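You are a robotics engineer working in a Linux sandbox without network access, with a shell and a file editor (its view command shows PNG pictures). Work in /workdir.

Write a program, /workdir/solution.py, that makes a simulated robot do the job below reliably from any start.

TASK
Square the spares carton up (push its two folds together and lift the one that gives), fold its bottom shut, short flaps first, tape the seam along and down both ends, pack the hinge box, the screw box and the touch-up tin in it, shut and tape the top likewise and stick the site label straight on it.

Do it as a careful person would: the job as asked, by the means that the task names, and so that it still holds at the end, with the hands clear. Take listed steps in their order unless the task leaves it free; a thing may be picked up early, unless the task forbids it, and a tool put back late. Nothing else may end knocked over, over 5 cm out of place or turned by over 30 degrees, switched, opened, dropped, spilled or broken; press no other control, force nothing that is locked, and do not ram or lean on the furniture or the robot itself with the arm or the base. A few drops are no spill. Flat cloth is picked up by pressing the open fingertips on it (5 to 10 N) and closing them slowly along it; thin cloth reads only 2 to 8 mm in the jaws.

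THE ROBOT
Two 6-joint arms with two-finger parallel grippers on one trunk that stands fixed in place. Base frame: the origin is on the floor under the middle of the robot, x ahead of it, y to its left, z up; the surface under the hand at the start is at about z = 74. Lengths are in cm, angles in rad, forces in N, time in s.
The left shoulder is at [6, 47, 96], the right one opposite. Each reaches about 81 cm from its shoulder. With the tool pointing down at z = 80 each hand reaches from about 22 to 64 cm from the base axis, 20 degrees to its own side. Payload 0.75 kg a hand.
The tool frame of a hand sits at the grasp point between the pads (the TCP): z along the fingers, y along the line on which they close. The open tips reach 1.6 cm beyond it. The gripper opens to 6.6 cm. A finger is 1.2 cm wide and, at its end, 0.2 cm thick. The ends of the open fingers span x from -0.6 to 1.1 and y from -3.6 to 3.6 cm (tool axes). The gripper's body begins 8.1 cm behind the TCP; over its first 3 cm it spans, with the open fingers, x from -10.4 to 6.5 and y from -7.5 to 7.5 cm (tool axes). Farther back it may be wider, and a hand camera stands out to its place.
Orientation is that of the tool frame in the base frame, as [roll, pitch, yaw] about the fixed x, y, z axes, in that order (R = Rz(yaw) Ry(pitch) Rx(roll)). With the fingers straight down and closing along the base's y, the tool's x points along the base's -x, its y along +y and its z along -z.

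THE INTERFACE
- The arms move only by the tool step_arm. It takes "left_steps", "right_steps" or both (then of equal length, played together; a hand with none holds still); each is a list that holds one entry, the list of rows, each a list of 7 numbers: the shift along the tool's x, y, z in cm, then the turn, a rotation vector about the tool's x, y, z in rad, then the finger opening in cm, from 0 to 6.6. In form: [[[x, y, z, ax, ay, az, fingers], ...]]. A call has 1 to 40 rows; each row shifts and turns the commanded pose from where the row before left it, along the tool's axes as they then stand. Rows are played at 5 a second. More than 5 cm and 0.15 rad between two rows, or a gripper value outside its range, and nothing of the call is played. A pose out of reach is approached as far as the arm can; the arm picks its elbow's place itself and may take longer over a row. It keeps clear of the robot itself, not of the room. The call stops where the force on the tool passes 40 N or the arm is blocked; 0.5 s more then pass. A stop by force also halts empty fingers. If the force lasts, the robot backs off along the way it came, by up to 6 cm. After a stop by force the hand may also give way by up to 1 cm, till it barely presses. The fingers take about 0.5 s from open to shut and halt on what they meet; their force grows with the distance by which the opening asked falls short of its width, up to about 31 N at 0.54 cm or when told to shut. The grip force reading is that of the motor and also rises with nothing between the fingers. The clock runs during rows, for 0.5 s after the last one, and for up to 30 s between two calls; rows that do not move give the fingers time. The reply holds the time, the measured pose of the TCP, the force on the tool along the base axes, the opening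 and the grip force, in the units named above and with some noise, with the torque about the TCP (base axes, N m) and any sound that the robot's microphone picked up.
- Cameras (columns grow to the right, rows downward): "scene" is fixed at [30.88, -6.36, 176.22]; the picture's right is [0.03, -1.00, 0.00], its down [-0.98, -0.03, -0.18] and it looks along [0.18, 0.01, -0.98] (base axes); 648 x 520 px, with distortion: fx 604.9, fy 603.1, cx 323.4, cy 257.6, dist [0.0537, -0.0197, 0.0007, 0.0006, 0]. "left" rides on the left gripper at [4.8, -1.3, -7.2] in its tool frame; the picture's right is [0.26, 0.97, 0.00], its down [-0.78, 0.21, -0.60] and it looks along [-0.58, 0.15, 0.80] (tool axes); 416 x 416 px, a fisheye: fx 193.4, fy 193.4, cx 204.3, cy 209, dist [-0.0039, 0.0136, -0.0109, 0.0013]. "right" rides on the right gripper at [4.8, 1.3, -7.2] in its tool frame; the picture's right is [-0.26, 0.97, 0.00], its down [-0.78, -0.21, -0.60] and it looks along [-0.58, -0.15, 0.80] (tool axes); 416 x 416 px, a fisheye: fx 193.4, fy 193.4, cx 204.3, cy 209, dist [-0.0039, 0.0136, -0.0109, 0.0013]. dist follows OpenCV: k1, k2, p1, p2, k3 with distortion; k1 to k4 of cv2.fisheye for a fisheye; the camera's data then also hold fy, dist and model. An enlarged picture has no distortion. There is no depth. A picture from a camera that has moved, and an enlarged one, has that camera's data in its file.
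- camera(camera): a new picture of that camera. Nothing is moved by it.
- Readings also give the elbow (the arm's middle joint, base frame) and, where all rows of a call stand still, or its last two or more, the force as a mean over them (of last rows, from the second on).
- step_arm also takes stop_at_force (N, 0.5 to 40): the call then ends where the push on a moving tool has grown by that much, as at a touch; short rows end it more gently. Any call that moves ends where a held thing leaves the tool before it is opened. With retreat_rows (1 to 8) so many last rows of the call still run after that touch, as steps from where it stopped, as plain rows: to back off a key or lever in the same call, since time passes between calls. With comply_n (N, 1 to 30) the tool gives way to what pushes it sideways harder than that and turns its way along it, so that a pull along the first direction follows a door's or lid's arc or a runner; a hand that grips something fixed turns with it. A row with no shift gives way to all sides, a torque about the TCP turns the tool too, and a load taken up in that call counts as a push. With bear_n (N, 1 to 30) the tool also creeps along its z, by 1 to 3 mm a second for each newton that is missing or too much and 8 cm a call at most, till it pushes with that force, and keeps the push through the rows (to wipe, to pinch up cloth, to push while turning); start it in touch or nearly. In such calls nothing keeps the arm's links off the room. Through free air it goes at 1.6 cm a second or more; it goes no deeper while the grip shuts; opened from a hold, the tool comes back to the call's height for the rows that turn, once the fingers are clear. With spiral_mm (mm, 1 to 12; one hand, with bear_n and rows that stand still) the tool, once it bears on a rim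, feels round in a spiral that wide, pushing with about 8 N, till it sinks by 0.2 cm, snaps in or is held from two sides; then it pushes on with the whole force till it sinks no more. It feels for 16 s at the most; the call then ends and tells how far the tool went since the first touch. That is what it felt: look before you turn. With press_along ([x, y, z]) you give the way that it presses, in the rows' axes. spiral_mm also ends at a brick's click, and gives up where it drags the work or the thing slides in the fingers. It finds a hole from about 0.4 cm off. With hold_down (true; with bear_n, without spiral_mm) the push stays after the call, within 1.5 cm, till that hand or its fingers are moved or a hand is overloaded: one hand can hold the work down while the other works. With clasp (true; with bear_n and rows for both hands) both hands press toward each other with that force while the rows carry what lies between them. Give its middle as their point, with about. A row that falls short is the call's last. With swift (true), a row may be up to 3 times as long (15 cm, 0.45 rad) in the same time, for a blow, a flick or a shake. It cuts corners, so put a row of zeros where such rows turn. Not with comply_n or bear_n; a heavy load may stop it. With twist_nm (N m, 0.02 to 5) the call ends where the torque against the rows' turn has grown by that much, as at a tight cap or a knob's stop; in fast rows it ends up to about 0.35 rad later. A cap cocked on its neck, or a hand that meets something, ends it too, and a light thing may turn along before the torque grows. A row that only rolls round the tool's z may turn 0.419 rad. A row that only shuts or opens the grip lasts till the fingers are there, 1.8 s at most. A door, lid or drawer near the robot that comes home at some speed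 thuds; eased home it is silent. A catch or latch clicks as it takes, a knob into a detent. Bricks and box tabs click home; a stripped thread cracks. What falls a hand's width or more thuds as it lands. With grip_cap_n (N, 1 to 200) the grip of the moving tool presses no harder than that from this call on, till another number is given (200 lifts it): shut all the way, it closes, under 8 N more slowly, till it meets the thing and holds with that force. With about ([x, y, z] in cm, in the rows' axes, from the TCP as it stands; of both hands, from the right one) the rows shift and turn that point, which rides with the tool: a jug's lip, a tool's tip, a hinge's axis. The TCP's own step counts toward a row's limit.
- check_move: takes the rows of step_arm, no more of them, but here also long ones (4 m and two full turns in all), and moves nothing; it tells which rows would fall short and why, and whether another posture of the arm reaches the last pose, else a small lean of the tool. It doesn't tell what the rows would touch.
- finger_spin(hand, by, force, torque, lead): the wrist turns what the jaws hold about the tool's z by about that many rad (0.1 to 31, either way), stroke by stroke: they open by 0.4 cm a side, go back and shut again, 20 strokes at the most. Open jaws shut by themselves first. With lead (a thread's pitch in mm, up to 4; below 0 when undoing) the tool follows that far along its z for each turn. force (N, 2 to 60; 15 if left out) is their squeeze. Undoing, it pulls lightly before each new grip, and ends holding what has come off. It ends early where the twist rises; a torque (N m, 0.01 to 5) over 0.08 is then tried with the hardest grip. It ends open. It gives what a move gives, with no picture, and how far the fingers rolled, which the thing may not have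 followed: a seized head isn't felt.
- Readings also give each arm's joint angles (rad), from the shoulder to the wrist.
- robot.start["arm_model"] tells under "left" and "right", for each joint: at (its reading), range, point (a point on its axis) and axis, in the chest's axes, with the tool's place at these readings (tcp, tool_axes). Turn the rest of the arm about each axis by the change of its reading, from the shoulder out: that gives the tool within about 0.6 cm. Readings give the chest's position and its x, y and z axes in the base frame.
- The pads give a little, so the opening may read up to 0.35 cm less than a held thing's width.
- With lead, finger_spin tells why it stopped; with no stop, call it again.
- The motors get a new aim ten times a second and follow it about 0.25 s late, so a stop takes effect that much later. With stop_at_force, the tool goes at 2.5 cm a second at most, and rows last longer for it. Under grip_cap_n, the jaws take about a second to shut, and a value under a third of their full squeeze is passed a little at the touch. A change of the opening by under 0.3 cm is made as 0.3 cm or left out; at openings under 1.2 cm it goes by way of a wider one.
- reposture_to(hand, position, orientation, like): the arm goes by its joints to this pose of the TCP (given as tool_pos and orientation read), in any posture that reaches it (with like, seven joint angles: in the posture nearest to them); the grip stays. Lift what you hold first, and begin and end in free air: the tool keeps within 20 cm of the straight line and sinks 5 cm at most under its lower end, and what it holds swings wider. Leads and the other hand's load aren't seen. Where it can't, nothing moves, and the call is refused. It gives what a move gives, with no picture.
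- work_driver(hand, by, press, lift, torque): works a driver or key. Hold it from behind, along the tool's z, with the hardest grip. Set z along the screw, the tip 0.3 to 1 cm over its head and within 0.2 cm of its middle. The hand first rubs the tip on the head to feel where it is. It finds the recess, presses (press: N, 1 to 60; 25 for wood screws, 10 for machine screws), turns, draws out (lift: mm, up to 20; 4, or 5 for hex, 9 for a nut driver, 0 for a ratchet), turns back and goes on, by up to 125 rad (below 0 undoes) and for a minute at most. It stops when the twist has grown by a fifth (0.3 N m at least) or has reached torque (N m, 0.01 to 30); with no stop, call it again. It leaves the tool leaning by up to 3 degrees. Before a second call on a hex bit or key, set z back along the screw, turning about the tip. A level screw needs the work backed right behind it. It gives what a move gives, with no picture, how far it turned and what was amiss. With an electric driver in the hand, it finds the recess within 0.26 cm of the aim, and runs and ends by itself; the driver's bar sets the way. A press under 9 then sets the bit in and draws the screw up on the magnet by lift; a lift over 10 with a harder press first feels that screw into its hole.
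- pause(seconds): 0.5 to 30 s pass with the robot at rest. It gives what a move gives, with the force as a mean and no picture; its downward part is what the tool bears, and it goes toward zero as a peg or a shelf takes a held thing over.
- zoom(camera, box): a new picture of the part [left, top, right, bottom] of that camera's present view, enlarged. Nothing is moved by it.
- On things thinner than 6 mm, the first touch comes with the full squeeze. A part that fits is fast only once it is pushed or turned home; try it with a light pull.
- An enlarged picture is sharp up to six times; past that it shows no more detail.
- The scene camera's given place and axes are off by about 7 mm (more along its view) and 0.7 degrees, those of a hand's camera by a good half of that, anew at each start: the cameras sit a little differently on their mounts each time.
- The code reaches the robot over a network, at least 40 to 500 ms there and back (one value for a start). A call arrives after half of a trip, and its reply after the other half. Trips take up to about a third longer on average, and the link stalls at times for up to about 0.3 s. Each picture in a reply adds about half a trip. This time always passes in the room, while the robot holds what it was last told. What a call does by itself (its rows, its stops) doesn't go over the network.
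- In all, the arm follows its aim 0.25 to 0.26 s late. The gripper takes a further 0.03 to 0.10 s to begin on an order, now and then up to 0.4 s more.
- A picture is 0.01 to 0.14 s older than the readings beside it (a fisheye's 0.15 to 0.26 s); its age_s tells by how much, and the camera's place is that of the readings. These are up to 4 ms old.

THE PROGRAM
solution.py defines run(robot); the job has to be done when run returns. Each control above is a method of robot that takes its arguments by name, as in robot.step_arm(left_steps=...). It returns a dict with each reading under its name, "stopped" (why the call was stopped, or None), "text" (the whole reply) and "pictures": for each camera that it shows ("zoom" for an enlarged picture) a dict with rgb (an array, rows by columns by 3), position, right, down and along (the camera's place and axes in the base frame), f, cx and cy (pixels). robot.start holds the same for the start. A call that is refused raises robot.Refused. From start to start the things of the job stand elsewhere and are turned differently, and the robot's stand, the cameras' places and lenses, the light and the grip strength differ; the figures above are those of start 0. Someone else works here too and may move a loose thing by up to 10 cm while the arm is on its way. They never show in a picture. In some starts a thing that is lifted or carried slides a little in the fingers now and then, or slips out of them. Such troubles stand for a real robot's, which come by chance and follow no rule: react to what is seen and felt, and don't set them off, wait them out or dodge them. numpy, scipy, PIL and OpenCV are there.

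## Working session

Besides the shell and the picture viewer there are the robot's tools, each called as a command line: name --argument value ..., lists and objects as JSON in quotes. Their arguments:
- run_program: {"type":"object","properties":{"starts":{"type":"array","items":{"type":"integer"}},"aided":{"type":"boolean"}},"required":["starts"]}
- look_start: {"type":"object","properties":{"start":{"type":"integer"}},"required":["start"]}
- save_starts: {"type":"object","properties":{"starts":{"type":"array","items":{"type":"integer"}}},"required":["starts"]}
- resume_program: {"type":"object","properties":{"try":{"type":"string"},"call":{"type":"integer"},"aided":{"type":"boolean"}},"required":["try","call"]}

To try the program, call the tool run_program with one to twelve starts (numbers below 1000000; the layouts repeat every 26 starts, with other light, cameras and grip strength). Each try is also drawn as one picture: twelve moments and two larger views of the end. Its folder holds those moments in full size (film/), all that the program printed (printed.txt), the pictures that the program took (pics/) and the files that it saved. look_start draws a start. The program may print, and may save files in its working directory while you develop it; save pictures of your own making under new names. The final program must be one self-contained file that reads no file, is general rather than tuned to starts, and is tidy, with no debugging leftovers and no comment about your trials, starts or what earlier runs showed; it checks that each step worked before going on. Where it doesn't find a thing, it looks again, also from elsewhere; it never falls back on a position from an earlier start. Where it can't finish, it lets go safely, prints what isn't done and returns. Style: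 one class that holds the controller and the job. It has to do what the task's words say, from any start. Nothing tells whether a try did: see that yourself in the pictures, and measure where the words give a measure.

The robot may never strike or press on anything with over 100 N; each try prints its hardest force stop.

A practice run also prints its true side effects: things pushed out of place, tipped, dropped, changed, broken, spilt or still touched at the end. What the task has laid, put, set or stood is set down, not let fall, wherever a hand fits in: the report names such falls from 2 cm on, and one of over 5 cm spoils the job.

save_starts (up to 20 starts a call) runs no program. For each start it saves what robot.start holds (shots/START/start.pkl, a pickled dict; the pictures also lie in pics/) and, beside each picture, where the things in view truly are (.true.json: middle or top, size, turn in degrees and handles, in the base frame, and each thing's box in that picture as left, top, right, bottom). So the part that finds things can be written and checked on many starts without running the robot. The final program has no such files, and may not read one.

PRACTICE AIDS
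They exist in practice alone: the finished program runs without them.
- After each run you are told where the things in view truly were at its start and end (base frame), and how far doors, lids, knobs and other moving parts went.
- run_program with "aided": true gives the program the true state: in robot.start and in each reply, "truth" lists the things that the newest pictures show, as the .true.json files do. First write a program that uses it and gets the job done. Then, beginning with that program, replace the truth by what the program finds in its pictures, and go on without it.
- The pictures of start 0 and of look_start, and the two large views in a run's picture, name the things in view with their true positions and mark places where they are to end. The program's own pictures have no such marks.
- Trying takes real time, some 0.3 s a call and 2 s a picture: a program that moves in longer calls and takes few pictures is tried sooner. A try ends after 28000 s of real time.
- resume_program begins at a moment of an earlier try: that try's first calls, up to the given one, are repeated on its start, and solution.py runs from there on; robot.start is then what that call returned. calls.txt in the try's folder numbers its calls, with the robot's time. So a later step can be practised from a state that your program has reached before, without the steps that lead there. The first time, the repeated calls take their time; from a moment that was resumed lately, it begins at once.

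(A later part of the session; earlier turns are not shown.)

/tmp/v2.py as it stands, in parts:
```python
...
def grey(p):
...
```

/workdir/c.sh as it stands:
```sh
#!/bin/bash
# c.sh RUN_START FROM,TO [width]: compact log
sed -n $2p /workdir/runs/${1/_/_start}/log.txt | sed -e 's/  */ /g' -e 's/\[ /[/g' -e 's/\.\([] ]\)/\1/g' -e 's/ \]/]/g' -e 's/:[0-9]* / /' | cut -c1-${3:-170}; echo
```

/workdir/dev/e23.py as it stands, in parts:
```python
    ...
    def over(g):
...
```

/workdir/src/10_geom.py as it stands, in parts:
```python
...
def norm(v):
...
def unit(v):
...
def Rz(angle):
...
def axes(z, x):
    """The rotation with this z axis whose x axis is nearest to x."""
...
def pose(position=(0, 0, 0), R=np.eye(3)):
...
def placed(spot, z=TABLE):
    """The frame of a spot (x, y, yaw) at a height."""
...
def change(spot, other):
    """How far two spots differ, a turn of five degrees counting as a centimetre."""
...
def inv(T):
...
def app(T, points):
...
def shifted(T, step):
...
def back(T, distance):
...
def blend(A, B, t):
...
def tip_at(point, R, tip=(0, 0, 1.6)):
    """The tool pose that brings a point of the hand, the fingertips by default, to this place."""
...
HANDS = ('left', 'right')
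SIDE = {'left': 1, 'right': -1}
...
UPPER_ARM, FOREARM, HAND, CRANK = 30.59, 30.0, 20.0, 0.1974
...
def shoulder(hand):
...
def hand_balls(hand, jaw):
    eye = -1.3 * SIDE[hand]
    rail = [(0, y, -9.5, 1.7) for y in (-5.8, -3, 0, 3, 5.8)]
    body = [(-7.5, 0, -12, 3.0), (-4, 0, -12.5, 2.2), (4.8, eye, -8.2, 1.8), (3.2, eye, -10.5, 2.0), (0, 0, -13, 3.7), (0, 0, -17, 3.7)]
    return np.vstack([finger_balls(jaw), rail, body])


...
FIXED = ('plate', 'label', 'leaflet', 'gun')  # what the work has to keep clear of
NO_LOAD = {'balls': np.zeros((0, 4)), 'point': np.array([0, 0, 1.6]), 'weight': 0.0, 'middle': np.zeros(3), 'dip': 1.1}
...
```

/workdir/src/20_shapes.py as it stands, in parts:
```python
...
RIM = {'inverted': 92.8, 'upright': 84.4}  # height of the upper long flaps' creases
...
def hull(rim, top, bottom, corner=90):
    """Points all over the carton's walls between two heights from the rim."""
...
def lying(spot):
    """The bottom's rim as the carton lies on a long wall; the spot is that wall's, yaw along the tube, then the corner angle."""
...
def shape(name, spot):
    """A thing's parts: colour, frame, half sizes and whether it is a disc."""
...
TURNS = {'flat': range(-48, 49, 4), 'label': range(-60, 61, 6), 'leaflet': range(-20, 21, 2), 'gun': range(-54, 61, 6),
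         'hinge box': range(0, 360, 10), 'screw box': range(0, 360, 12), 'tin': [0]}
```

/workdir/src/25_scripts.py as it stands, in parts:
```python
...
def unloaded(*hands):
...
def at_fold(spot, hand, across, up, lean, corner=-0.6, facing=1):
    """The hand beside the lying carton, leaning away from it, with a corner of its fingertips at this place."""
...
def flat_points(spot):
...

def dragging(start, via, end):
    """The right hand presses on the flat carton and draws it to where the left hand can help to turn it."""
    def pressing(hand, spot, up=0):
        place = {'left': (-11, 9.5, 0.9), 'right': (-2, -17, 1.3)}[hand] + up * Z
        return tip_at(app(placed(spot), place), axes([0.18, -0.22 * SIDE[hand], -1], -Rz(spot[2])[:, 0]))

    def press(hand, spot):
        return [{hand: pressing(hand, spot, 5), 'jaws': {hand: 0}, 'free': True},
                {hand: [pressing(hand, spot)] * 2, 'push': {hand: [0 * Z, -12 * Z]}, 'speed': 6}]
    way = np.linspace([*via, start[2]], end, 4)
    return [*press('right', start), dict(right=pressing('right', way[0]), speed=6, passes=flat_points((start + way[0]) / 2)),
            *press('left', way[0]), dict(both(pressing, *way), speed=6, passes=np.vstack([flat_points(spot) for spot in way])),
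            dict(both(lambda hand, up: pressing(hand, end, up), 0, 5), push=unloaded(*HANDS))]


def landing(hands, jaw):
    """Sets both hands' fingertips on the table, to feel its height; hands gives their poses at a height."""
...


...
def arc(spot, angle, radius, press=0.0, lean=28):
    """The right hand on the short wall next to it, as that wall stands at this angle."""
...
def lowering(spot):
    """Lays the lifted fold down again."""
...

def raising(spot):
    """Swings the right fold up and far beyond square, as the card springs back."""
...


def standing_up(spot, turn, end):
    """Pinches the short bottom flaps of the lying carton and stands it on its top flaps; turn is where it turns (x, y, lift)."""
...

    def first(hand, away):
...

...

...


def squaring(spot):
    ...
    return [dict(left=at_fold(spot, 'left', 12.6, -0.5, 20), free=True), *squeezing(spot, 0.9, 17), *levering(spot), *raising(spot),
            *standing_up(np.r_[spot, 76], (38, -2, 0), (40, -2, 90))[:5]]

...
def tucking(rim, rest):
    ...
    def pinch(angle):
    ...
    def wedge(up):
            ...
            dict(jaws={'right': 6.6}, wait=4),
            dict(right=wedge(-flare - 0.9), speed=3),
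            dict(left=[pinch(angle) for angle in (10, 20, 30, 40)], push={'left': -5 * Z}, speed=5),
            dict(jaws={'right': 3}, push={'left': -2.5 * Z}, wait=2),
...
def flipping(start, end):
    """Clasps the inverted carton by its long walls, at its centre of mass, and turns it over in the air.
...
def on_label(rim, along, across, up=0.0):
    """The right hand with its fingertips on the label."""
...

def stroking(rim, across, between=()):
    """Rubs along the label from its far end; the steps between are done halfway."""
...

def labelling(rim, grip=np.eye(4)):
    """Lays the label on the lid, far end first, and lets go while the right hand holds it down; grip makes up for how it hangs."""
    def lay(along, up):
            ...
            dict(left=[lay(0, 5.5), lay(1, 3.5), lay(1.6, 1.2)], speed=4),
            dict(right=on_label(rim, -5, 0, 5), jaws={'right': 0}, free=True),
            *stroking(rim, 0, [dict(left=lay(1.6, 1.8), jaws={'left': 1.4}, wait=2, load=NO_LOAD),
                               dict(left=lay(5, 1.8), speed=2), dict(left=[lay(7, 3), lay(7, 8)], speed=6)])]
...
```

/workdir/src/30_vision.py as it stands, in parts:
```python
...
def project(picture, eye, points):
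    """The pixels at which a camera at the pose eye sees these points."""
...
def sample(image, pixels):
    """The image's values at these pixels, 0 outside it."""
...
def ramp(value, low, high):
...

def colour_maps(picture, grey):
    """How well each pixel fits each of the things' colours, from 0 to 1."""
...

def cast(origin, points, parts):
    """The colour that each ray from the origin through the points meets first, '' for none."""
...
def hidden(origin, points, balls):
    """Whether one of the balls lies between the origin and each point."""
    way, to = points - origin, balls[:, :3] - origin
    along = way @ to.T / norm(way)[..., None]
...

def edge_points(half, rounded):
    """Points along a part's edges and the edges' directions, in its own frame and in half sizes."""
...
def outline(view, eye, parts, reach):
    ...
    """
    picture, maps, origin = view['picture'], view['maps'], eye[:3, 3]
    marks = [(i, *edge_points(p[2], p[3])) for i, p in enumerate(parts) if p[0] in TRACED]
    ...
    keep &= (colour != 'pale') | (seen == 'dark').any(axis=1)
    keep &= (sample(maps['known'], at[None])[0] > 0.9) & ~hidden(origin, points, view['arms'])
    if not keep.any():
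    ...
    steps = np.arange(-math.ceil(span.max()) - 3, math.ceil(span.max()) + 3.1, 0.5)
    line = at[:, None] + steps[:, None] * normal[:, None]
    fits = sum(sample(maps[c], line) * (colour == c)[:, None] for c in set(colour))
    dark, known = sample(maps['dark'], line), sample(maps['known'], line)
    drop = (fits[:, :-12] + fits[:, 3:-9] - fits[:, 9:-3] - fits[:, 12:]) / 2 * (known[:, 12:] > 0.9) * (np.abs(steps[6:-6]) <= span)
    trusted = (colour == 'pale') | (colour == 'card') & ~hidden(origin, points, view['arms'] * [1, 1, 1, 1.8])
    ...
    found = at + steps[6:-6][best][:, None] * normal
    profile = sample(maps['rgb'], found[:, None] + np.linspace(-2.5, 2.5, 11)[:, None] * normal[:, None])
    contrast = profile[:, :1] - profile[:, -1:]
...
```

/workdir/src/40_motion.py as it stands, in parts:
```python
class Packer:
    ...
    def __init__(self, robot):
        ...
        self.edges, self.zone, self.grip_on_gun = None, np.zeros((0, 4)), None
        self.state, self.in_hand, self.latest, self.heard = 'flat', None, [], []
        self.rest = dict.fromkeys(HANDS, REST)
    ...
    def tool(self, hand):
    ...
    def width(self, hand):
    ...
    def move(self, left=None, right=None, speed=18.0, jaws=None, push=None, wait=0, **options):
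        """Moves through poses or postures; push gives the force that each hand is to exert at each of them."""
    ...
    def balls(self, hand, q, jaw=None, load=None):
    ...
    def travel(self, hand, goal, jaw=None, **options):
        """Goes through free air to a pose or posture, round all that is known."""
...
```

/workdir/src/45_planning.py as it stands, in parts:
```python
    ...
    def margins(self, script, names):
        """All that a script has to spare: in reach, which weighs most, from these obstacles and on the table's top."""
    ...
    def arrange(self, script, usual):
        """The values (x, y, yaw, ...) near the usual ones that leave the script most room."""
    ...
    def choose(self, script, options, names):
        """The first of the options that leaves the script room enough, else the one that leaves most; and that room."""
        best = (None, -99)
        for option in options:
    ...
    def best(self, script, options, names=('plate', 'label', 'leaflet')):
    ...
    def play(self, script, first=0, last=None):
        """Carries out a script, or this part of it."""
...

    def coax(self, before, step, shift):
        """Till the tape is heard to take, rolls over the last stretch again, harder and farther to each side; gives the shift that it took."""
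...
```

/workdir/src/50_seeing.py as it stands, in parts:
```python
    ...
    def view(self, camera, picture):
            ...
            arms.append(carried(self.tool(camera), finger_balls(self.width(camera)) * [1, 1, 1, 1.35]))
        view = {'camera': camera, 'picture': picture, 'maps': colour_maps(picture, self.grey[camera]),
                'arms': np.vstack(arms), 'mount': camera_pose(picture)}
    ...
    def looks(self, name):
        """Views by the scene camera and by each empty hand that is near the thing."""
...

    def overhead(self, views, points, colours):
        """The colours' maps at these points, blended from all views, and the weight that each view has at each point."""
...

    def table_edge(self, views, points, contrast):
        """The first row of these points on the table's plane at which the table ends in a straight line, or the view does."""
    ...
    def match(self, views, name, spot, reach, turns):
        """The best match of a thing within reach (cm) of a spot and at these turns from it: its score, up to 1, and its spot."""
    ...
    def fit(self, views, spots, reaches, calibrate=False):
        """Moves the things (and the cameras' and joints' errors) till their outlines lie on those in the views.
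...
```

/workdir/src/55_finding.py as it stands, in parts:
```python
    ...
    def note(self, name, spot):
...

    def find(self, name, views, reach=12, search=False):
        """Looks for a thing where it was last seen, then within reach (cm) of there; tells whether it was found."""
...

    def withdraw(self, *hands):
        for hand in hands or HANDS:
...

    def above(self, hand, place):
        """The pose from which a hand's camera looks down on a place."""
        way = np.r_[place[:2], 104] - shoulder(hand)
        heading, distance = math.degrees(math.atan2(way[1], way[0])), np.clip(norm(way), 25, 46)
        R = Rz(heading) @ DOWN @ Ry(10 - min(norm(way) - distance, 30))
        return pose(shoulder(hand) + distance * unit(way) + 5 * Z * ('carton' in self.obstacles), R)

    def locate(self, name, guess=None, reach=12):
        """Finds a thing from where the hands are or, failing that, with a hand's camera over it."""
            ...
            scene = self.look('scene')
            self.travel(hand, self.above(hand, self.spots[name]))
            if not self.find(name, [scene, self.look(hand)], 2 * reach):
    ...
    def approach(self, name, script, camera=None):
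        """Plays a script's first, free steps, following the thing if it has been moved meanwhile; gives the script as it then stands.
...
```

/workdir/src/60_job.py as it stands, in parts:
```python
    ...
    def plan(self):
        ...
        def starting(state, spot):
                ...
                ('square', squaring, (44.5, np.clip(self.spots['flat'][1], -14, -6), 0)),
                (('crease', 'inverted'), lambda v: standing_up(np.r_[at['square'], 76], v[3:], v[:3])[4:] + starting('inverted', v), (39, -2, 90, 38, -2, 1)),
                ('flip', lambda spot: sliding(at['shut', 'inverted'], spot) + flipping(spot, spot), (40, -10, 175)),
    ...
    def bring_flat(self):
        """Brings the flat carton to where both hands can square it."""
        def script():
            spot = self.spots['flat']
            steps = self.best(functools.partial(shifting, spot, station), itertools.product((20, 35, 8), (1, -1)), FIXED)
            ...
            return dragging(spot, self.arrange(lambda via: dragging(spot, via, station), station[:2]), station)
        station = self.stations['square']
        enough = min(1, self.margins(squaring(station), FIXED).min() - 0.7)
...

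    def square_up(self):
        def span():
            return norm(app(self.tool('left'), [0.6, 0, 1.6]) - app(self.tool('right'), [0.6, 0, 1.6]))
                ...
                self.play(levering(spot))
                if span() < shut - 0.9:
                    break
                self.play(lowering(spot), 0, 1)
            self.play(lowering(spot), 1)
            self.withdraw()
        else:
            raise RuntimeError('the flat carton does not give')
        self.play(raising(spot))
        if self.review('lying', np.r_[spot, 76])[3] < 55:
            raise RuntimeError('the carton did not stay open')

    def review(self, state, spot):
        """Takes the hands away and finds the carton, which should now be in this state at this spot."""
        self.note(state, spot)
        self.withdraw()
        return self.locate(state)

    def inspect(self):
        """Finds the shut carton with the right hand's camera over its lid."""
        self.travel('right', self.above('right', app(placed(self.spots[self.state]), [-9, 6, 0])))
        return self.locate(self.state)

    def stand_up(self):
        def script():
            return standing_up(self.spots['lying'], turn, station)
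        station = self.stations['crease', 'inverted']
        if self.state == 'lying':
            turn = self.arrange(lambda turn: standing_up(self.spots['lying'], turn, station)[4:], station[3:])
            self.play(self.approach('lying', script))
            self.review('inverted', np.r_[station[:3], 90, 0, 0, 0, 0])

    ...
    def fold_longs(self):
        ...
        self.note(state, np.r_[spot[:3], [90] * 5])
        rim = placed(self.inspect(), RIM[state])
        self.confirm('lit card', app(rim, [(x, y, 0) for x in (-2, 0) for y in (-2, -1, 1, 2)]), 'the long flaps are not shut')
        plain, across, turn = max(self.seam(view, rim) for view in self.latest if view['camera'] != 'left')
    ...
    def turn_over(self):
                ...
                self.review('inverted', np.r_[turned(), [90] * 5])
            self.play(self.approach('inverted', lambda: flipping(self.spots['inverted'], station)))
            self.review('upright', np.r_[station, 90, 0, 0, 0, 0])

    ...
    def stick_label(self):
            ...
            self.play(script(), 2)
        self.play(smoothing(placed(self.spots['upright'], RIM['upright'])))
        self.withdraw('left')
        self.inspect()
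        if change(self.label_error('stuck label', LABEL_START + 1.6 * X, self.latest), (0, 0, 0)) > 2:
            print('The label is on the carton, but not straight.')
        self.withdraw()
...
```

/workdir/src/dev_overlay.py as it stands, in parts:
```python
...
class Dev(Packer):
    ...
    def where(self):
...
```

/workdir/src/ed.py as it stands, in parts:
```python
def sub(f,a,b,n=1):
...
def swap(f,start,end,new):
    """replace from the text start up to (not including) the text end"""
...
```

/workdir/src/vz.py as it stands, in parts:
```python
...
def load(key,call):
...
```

```bash
cd /workdir/src; cat > /tmp/e.py <<'E'
from ed import *
# A: memory
swap('30_vision.py','def colour_maps(','def cast(','''def colours(view, pixels):
    """How well a view fits each of the things' colours at these pixels, from 0 to 1."""
    values = sample(view['image'], pixels)
    rgb, known = values[..., :3], values[..., 3]
    r, g, b = rgb.transpose(2, 0, 1) + 0.03
    warm, rosy, light = (r - b) / (r + b), (r - g) / (r + g), rgb.mean(axis=2)
    card = ramp(warm, 0.12, 0.22) * ramp(warm, 0.56, 0.48) * ramp(rosy, 0.24, 0.18) * ramp(light, 0.1, 0.2)
    return {'card': card, 'face': card * ramp(light, 0.45, 0.75), 'lit card': card * ramp(light, 0.33, 0.55),
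            'tape': ramp(warm, 0.38, 0.5),
            'orange': ramp(warm, 0.42, 0.55) * ramp(rosy, 0.42, 0.34),
            'red': ramp(rosy, 0.04, 0.14) * ramp(rosy / np.maximum(warm, 0.01), 0.6, 0.8),
            'blue': ramp(warm, -0.04, -0.16) * ramp(light, 0.15, 0.3),
            'green': ramp(rosy, -0.03, -0.08) * ramp(g - b, 0, 0.04),
            'white': ramp(light, 0.95, 1.25) * ramp(np.abs(warm), 0.2, 0.1),
            'pale': ramp(light, 0.55, 1.05),
            'plain': ramp(light, 0.45, 0.7) * ramp(warm, 0.26, 0.12),
            'paper': ramp(light + 3 * warm, 0.8, 1.4) * ramp(warm, 0.25, 0.15),
            'dark': ramp(light, 0.7, 0.5) * ramp(np.abs(warm), 0.3, 0.2) * known,
            'known': known, 'rgb': rgb}


def balanced(picture, grey):
    """The picture in shares of the table's grey, with a fourth channel that tells where it shows anything."""
    rgb = cv2.GaussianBlur(np.float32(picture['rgb']), (0, 0), 0.7) / grey
    rows, columns = np.indices(rgb.shape[:2])
    known = (np.hypot(columns - picture['cx'], rows - picture['cy']) < 195) | (picture.get('model') != 'fisheye')
    return np.dstack([rgb, np.float32(known)])


''')
swap('30_vision.py','''    way, to = points - origin, balls[:, :3] - origin''','def edge_points','''    way, covered = points - origin, np.zeros(points.shape[:-1], bool)
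    distance = norm(way)
    for to, radius in zip(balls[:, :3] - origin, balls[:, 3]):
        along = way @ to / distance
        covered |= (along > math.sqrt(max(0, to @ to - radius ** 2))) & (along < distance + 1)
    return covered


''')
sub('30_vision.py',"picture, maps, origin = view['picture'], view['maps'], eye[:3, 3]","picture, origin = view['picture'], eye[:3, 3]")
sub('30_vision.py',"(sample(maps['known'], at[None])[0] > 0.9)","(sample(view['image'], at[None])[0, :, 3] > 0.9)")
sub('30_vision.py','''    line = at[:, None] + steps[:, None] * normal[:, None]
    fits = sum(sample(maps[c], line) * (colour == c)[:, None] for c in set(colour))
    dark, known = sample(maps['dark'], line), sample(maps['known'], line)
''','''    maps = colours(view, at[:, None] + steps[:, None] * normal[:, None])
    fits, dark, known = sum(maps[c] * (colour == c)[:, None] for c in set(colour)), maps['dark'], maps['known']
''')
sub('30_vision.py',"sample(maps['rgb'], found[:, None] + np.linspace(-2.5, 2.5, 11)[:, None] * normal[:, None])","sample(view['image'], found[:, None] + np.linspace(-2.5, 2.5, 11)[:, None] * normal[:, None])[..., :3]")
sub('50_seeing.py',"'maps': colour_maps(picture, self.grey[camera])","'image': balanced(picture, self.grey[camera])")
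swap('50_seeing.py','    def overhead(','    def table_edge(','''    def overhead(self, views, points, names):
        """The maps of the named colours at these points, blended from all views, and the weight that each view has at each point."""
        sums, weights = dict.fromkeys(names, 0), []
        for view in views:
            eye = self.eye(view)
            maps, way = colours(view, project(view['picture'], eye, points)), eye[:3, 3] - points
            weight = maps['known'] * ramp(way[..., 2] / norm(way), 0.55, 0.9) * (way @ eye[:3, 2] < 0)
            weights.append(np.float32(weight * ~hidden(eye[:3, 3], points, view['arms']) * np.minimum(view['picture']['f'] / norm(way), 10)))
            for c in names:
                sums[c] = sums[c] + (maps[c].T * weights[-1].T).T
        return {c: np.float32(sums[c].T / (sum(weights).T + 0.05)).T for c in names}, np.array(weights)

''')
# B: dragging
swap('25_scripts.py','def dragging(','def landing(','''def dragging(start, end, hands):
    """Presses on the flat carton and draws it along; it takes both hands to turn it."""
    def pressing(hand, spot, up=0):
        return tip_at(app(placed(spot), places[hand] + up * Z), axes([0.18, -0.22 * SIDE[hand], -1], -Rz(spot[2])[:, 0]))
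    places, way = {'left': (-11, 9.5, 0.9), 'right': (-2, -17, 1.3) if 'left' in hands else (0, -9, 1.3)}, np.linspace(start, end, 4)
    return [*({hand: pressing(hand, start, 5), 'jaws': {hand: 0}, 'free': True} for hand in hands),
            dict({hand: [pressing(hand, start)] * 2 for hand in hands}, push=dict.fromkeys(hands, [0 * Z, -12 * Z]), speed=6),
            dict({hand: [pressing(hand, spot) for spot in way] for hand in hands}, speed=6, passes=np.vstack([flat_points(s) for s in way[1:]])),
            dict({hand: [pressing(hand, end, up) for up in (0, 5)] for hand in hands}, push=unloaded(*hands))]


''')
swap('60_job.py','''        def script():
            spot = self.spots['flat']''','''        station = self.stations['square']''','''        def by_way_of(place):
            via = np.r_[place, self.spots['flat'][2]]
            return dragging(self.spots['flat'], via, ['right']) + dragging(via, station, HANDS)

        def script():
            spot = self.spots['flat']
            for steps in (self.best(functools.partial(shifting, spot, station), itertools.product((20, 35, 8), (1, -1)), FIXED),
                          dragging(spot, station, HANDS)):
                if self.margins(steps, ('label', 'gun')).min() > -0.5 or change(spot, station) < 3:
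                    return steps
            return by_way_of(self.arrange(by_way_of, station[:2]))[:4]
''')
# C
sub('10_geom.py',"(-7.5, 0, -12, 3.0)","(-7.4, 0, -11.9, 3.7)")
# D
swap('25_scripts.py','def raising(','def standing_up(','''def aside(spot):
    """Where the carton lies once it has been raised: a little to the right, to have room for bending it over."""
    return np.r_[app(placed(spot), -3.5 * Y)[:2], spot[2]]


def propping(spot):
    """Takes hold of a carton that has sunk back halfway."""
    return [dict(left=at_fold(spot, 'left', 14.5, 6, 20), jaws={'left': 4}, free=True),
            dict(right=arc(spot, spot[3], 20, -1.5), jaws={'right': 4}, free=True),
            dict(left=at_fold(spot, 'left', 13.6, 0, 20), right=arc(spot, spot[3], 16.4, -0.5), speed=5)]


def raising(start):
    """Swings the right fold up and far beyond square, as the card springs back."""
    spot = aside(start)
    return [dict(left=at_fold(start, 'left', 13.4, 0.2, 20), right=arc(start, 45, 16.4, -0.2), push=unloaded(*HANDS), speed=5),
            dict(left=at_fold(spot, 'left', 13.1, 0, 40), right=arc(spot, 55, 16.4, -0.3), speed=5),
            dict(right=[arc(spot, angle, 16.4, -0.3) for angle in (60, 75, 90)], push={'left': -8 * Z}, speed=6),
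            dict(push=unloaded('left')),
            dict(left=[at_fold(spot, 'left', 15, 1, 40), at_fold(spot, 'left', 30, 19, 30)]),
            dict(right=[arc(spot, angle, 16.7, 0.2 * (angle > 120)) for angle in (100, 110, 120, 130, 138)], speed=7,
                 passes=np.vstack([hull(lying([*spot, angle]), 8.6, -18.8, angle) for angle in (110, 140)])),
            dict(right=[arc(spot, angle, 15, 0.6, 28 if angle > 110 else 45) for angle in (132, 120, 105, 90, 75, 60)], speed=8),
            dict(right=shifted(arc(spot, 60, 18, -2, 45), 8 * Z))]


''')
sub('25_scripts.py',"*standing_up(np.r_[spot, 76], (38, -2, 0)","*standing_up(np.r_[aside(spot), 76], (38, -2, 0)")
sub('60_job.py',"standing_up(np.r_[at['square'], 76], v[3:], v[:3])[4:] + starting('inverted', v), (39","standing_up(np.r_[aside(at['square']), 76], v[3:], v[:3])[4:] + starting('inverted', v),\n                 (39")
sub('60_job.py',"    def square_up(self):\n","    def lever(self):\n        \"\"\"Pushes the folds together and lifts the right one, trying at other heights till it gives.\"\"\"\n")
swap('60_job.py','''                if span() < shut - 0.9:''','    def review(','''                if span() < shut - 0.9:
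                    return
                self.play(lowering(spot), 0, 1)
            self.play(lowering(spot), 1)
            self.withdraw()
        raise RuntimeError('the flat carton does not give')

    def square_up(self):
        if self.state == 'lying' and self.spots['lying'][3] < 12:
            self.note('flat', self.spots['lying'][:3])
        if self.state == 'flat':
            self.lever()
        elif self.spots['lying'][3] > 55:
            return
        else:
            self.play(self.approach('lying', lambda: propping(self.spots['lying'])))
        spot = self.spots[self.state][:3]
        if self.transform(raising(spot), 'lying', np.r_[aside(spot), 76])[3] < 55:
            raise RuntimeError('the carton did not stay open')

    def transform(self, script, state, spot):
        """Plays a script that is to leave the carton in another state at this spot, and finds it there."""
        self.spots[state], self.coming = spot, state
        self.play(script)
        return self.review(state, spot)

''')
sub('60_job.py','''            self.play(self.approach('lying', script))
            self.review('inverted', np.r_[station[:3], 90, 0, 0, 0, 0])''','''            self.transform(self.approach('lying', script), 'inverted', np.r_[station[:3], 90, 0, 0, 0, 0])''')
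sub('60_job.py','''            self.play(self.approach('inverted', lambda: flipping(self.spots['inverted'], station)))
            self.review('upright', np.r_[station, 90, 0, 0, 0, 0])''','''            self.transform(self.approach('inverted', lambda: flipping(self.spots['inverted'], station)), 'upright', np.r_[station, 90, 0, 0, 0, 0])''')
sub('60_job.py',"self.spots[state], self.coming = spot, state","self.spots[state], self.possible = spot, (self.state, state)")
sub('60_job.py','''        self.play(script)
        return self.review(state, spot)
''','''        self.play(script)
        self.note(state, spot)
        self.withdraw()
        if self.identify() != state:
            raise RuntimeError(f'the carton is still {self.state}')
        return self.spots[state]
''')
sub('60_job.py',"                        self.locate(self.state)\n","                        self.identify()\n")
sub('40_motion.py',"self.state, self.in_hand, self.latest, self.heard = 'flat', None, [], []","self.state, self.possible, self.in_hand, self.latest, self.heard = 'flat', (), None, [], []")
swap('55_finding.py','    def find(','    def withdraw(','''    def seek(self, name, views, reach=12, search=False):
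        """Looks for a thing where it was last seen, then within reach (cm) of there; gives how well it fits, and where."""
        def fitted(guess):
            spots, shares = self.fit(views, {name: guess}, (2, 1.2, 0.7, 0.4, 0.3))
            return shares[name], spots[name]
        result = (0, None) if search else fitted(self.spots[name])
        if result[0] > 0.8:
            return result
        guess = self.match(views, name, self.spots[name], reach, TURNS.get(name, range(-24, 25, 6)))[1]
        return max(result, fitted(guess), key=lambda pair: pair[0])

    def find(self, name, views, reach=12, search=False):
        share, spot = self.seek(name, views, reach, search)
        if share > 0.4:
            self.note(name, spot)
        return share > 0.4

    def identify(self):
        """Finds the carton, and with that in which of its possible states it is."""
        views = self.looks(self.state)
        share, spot, state = max(((*self.seek(state, views), state) for state in self.possible or [self.state]), key=lambda fit: fit[0])
        if share > 0.5:
            self.note(state, spot)
        else:
            self.locate(state)
        self.possible = ()
        return state

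''')
swap('55_finding.py','    def above(','    def locate(','''    def above(self, hand, place):
        """The pose from which a hand's camera looks down on a place, past its fingers."""
        way = (place - shoulder(hand)) * [1, 1, 0]
        wrist = shoulder(hand) + np.clip(norm(way) - 4, 24, 45) * unit(way) + 33 * Z
        return back(pose(wrist, axes(place - wrist, -way)), -HAND)

''')
sub('55_finding.py',"self.travel(hand, self.above(hand, self.spots[name]))","self.travel(hand, self.above(hand, placed(self.spots[name])[:3, 3]))")
swap('60_job.py','    def inspect(','    def stand_up(','''    def inspect(self, along, across):
        """Finds the shut carton with the right hand's camera aimed at this point of its lid."""
        self.travel('right', self.above('right', app(placed(self.spots[self.state], RIM[self.state]), [along, across, 0])), 6.6)
        return self.locate(self.state)

''')
sub('60_job.py',"placed(self.inspect(), RIM[state])","placed(self.inspect(-6, 2), RIM[state])")
sub('60_job.py',"            self.inspect()\n","            self.inspect(-4, -5)\n")
sub('60_job.py','''        self.play(smoothing(placed(self.spots['upright'], RIM['upright'])))
        self.withdraw('left')
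        self.inspect()
''','''        self.withdraw('left')
        self.play(smoothing(placed(self.spots['upright'], RIM['upright'])))
        self.inspect(-4, -3)
''')
# E
swap('45_planning.py','    def coax(',None,'''    def lag(self, force):
        """How far the gun's roller is off its place along the carton, as this push prises the jaws open."""
        R = self.tool('right')[:3, :3]
        way = np.cross(R[:, 0], R @ self.load['right']['point']) * max(0, self.width('right') - 2.2) / 2.05
        return -np.sign(way @ force) * (way - (way @ unit(force)) * unit(force))

    def coax(self, before, step, shift):
        """Till the tape is heard to take, rolls over the last stretch again, harder and farther to each side; gives the shift to go on with."""
        T, force = step['right'], step['push']['right']
        start, across = before['right'] if 'sound' in before else T, (T @ inv(self.grip_on_gun))[:3, 2]
        first = aside = shift @ across
        for gain, more in ((1.2, 0), (1.25, 0), (1.25, 1.1), (1.25, -1.1), (1.5, 0), (1.4, 2.2), (1.4, -2.2)):
            if 'rip' in self.heard:
                break
            gain, aside = gain if self.width('right') < 2.3 else 1, first + more
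            old, shift = shift, aside * across - self.lag(force)
            way = [shifted(T, old), shifted(start, aside * across - 0.5 * unit(force)), shifted(start, shift), shifted(blend(start, T, 1.2), shift)]
            self.move(right=way, push={'right': np.outer((0, 0, gain, gain), force)}, speed=5)
        if 'rip' not in self.heard:
            raise RuntimeError('the tape does not take')
        self.heard = []
        return aside * across - self.lag(force)
''')
sub('45_planning.py',"best = (None, -99)","best = (None, -math.inf)")
# F
sub('25_scripts.py',"dict(right=wedge(-flare - 0.9), speed=3),","dict(right=wedge(-flare - 1.4), speed=3),")
sub('25_scripts.py',"dict(left=[pinch(angle) for angle in (10, 20, 30, 40)], push={'left': -5 * Z}, speed=5),","dict(left=[pinch(angle) for angle in (10, 20, 30, 40)], push={'left': -5 * Z}, speed=5, holding=['left']),")
# G
swap('25_scripts.py','def stroking(','def labelling(','''def dabbing(rim, places):
    """Presses on the label at each of these places and stays on the last; rubbing would drag the carton along."""
    marks = [(*place, *mark) for place in places for mark in ((1.2, 0), (0, 0), (0, 12), (0, 12), (0, 0), (1.2, 0))][:-2]
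    return dict(right=[on_label(rim, *mark[:3]) for mark in marks], push={'right': [-mark[3] * Z for mark in marks]}, speed=7)


''')
swap('25_scripts.py',"            dict(right=on_label(rim, -5, 0, 5), jaws={'right': 0}, free=True),\n            *stroking",None,'''            dict(right=on_label(rim, -3.8, 0, 5), jaws={'right': 1.7}, free=True), dabbing(rim, [(-3.8, 0), (0, 0)]),
            dict(left=lay(1.6, 1.8), jaws={'left': 1.4}, wait=2, load=NO_LOAD),
            dict(left=lay(5, 1.8), speed=2), dict(left=[lay(7, 3), lay(9, 8)], speed=6),
            dict(right=[on_label(rim, 0, 0, up) for up in (0, 3)], push=unloaded('right'), speed=7)]


def smoothing(rim):
    """Presses the rest of the label down."""
    places = [(3.8, 0), (3.8, 2.5), (0, 2.5), (-3.8, 2.5), (-3.8, -2.5), (0, -2.5), (3.8, -2.5)]
    return [dict(right=on_label(rim, 0, 0, 3), jaws={'right': 1.7}, free=True), dabbing(rim, places),
            dict(right=[on_label(rim, *places[-1], up) for up in (0, 8)], push=unloaded('right'), speed=8)]
''')
E
PYTHONPATH=. python3 /tmp/e.py; ./st.sh - - 0 99; grep -h -A1 "fold_longs.* R p.*w[345]\.[0-9]*$" ../runs/09[02]*/log.txt | grep -B1 "fold_longs:[0-9]* L p[^R]*$" | grep -v "^--" | sed -e 's/  */ /g' -e 's/fold_longs:[0-9]*//' -e 's/p\[[^]]*\]//' | paste - - | grep -v "w4.0[0-9]*$\|w3.9[0-9]*$"
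```

```text
[154]  R  e[0.3 0.1 0.3] F[-1. 0. 9.] w5.08	[155]  L  e[0.4 0.1 0.1] F[-2. 8. 7.] w0.26
[151]  R  e[0.1 0.1 0.2] F[ 0. -0. 6.] w4.91	[152]  L  e[2.4 1.7 1.2] F[-5. 25. 13.] w2.11
[193]  R  e[0.3 0.2 0.6] F[ 0. 1. 10.] w4.92	[194]  L  e[ 0.4 -0. 0.2] F[-1. 7. 5.] w0.25
[193]  R  e[0.4 0. 0.5] F[ 0. -1. 8.] w5.05	[194]  L  e[0.3 0.2 0.3] F[-1. 5. 7.] w0.28
[163]  R  e[0.4 0.4 0.4] F[-1. -1. 7.] w5.14	[164]  L  e[0.3 0.1 0.2] F[-2. 8. 5.] w0.24
[334]  R  e[0.3 0.3 1.1] F[3. 5. 8.] w4.44	[335]  L  e[ 0.3 -0.2 0. ] F[-1. 6. 8.] w0.24
[150]  R  e[0.1 0.2 0.4] F[-1. -0. 6.] w5.04	[151]  L  e[0.5 0.2 0.1] F[-1. 5. 7.] w0.28
[174]  R  e[0.4 0.3 2.2] F[ 0. -0. 10.] w5.42	[175]  L  e[1. 0.6 1.1] F[-2. 15. 16.] w0.91
[186]  R  e[0.3 0.1 0.3] F[-0. -2. 5.] w5.46	[187]  L  e[0.3 0. 0.2] F[-1. 4. 7.] w0.24
[383]  R  e[0.2 0.1 0.8] F[1. 1. 9.] w4.62	[384]  L  e[3.1 2.1 1.1] F[-5. 21. 16.] w2.2
[424]  R  e[0.3 0.4 0.9] F[-1. -2. 14.] w4.48	[425]  L  e[ 0.4 -0.1 0.2] F[-0. 2. 8.] w0.24
```

```bash
cd /workdir; n=$(grep -n "^\[174\]" runs/092_start63/log.txt | cut -d: -f1); ./c.sh 092_63 $((n-8)),$((n+12)) 200;  n=$(grep -n "^\[151\]" runs/090_start55/log.txt | cut -d: -f1); ./c.sh 090_55 $((n-5)),$((n+9)) 200; python3 dm.py 3 1 092_63:168 092_69:377 090_55:145
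```

```text
 find inverted share [0.68 0.13] [36.5 1.5 151.3 87.7 76.1 70.2 -0.2 -0.4] true [35.7 1.5 151 87.6 73.5 73.2 -0.1 -0.6]
[165] fold_longs L p[27.9 16.7 101.4] e[0.3 0.4 -0.3] F[-1 -1 3] w3.96
[166] fold_longs R p[35.2 0.1 103.8] e[-0.4 0.1 -0.6] F[-5 -9 -2] w3.44
 find inverted share [0.73 0.61] [36.5 1.5 152.1 86.9 73.3 72.5 0.9 1.7] true [35.7 1.5 151 87.6 73.5 73.2 -0.1 -0.6]
[170] fold_longs L p[32.3 13.5 99.3] e[-0 -0.2 0.2] F[-2 4 1] w3.96
[171] fold_longs L p[32.4 13.4 99.3] e[0 -0.3 0.2] F[-2 2 -0] w0.27
[172] fold_longs R p[36.1 0.3 94.6] e[0.3 0.1 -0.1] F[-6 -10 -2] w3.44
[173] fold_longs R p[36.2 0.3 94.8] e[0.4 0.1 0.1] F[0 -1 7] w6.1
[174] fold_longs R p[36.2 0.5 93.5] e[0.4 0.3 2.2] F[0 -0 10] w5.42
[175] fold_longs L p[31.4 10.7 98.8] e[1 0.6 1.1] F[-2 15 16] w0.91
[176] fold_longs L p[30.6 9.7 98.6] e[0.2 -0.5 1] F[-1 6 13] w0.74 R p[36.3 0.3 92.5] e[0.5 0.1 1.2] F[-4 -7 0] w2.97
[177] fold_longs R p[35.9 -0.2 105.5] e[0.2 -0.2 0.2] F[0 3 -2] w2.97
[178] fold_longs R p[30.9 -11.6 101.4] e[0.4 -0.1 -0.2] F[1 0 2] w0.0
[179] fold_longs L p[29.7 8 95.2] e[0.2 -0.5 0.4] F[1 3 3] w0.29
[180] fold_longs L p[30.6 10 98] e[0.1 -0.2 0.3] F[1 -6 -1] w0.27
[181] fold_longs L p[30.5 10 97.9] e[0.1 -0.2 0.3] F[0 1 0] w2.97
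[182] fold_longs L p[24.9 11.1 99.7] e[0 -0.2 0.2] F[1 -5 -2] w2.97
 find inverted share [0.78 0.13] [37.2 1.7 155.5 90.2 82 82.1 0.6 33.7] true [36.6 1.4 155 90.1 85.7 85.2 -0.1 31.9]
[186] fold_longs L p[40.9 11.6 100.1] e[-0 -0.2 0.2] F[-4 4 -1] w0.0
[187] fold_longs R p[32.6 -10.7 99.5] e[-0.1 0.1 0.2] F[-4 -4 -0] w0.0
[188] fold_longs L p[38.9 4.7 95] e[0.8 0.3 0.5] F[-0 4 8] w0.0 R p[33.9 -8 99.7] e[-0.1 -0.3 -0.3] F[-4 -7 -0] w0.0

 find inverted share [0.56 0.56] [39.6 -12.2 154.7 87.6 56 73.9 1 -2.2] true [38.7 -12.2 154 87.5 71.8 71.2 -0.3 -0.4]
[147] fold_longs L p[34.8 -0 99.3] e[0.4 0.1 0.2] F[-1 5 0] w3.98
[148] fold_longs L p[34.8 -0.1 99.3] e[0.4 0.1 0.2] F[-2 5 0] w0.27
[149] fold_longs R p[38.7 -13.3 94.6] e[0 0.1 -0.1] F[1 2 2] w3.43
[150] fold_longs R p[38.7 -13.3 94.6] e[0.1 0.1 -0.1] F[1 0 10] w5.93
[151] fold_longs R p[38.8 -13.3 91.4] e[0.1 0.1 0.2] F[0 -0 6] w4.91
[152] fold_longs L p[35 -2.1 98.9] e[2.4 1.7 1.2] F[-5 25 13] w2.11
[153] fold_longs L p[35 -2.3 98.9] e[2.4 1.5 1.2] F[-1 18 12] w1.79 R p[40.1 -14.6 91.4] e[1.5 -1.2 0.1] F[-1 -12 5] w2.85
[154] fold_longs R p[38.7 -13.4 105.2] e[0 0 -0.2] F[-6 -6 -4] w3.0
[155] fold_longs R p[34.2 -25.8 101.4] e[-0 -0.4 -0.2] F[6 1 1] w0.0
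[156] fold_longs L p[31.9 -5.9 96.1] e[0 -0.3 1.2] F[0 -0 2] w0.66
[157] fold_longs L p[33.5 -3.5 98.7] e[0.8 0.3 1] F[2 -8 0] w0.35
[158] fold_longs L p[33.2 -3.5 98.5] e[0.5 0.3 0.9] F[0 -6 -1] w2.96
[159] fold_longs L p[27.2 -3 100.1] e[0.1 0 0.5] F[0 -8 -2] w2.96
 find inverted share [0.67 0.65] [40.6 -10.2 169.3 89.9 76.7 82.8 1.2 24.6] true [40.3 -10.5 168 89.8 84.3 85 -1 27.3]
```

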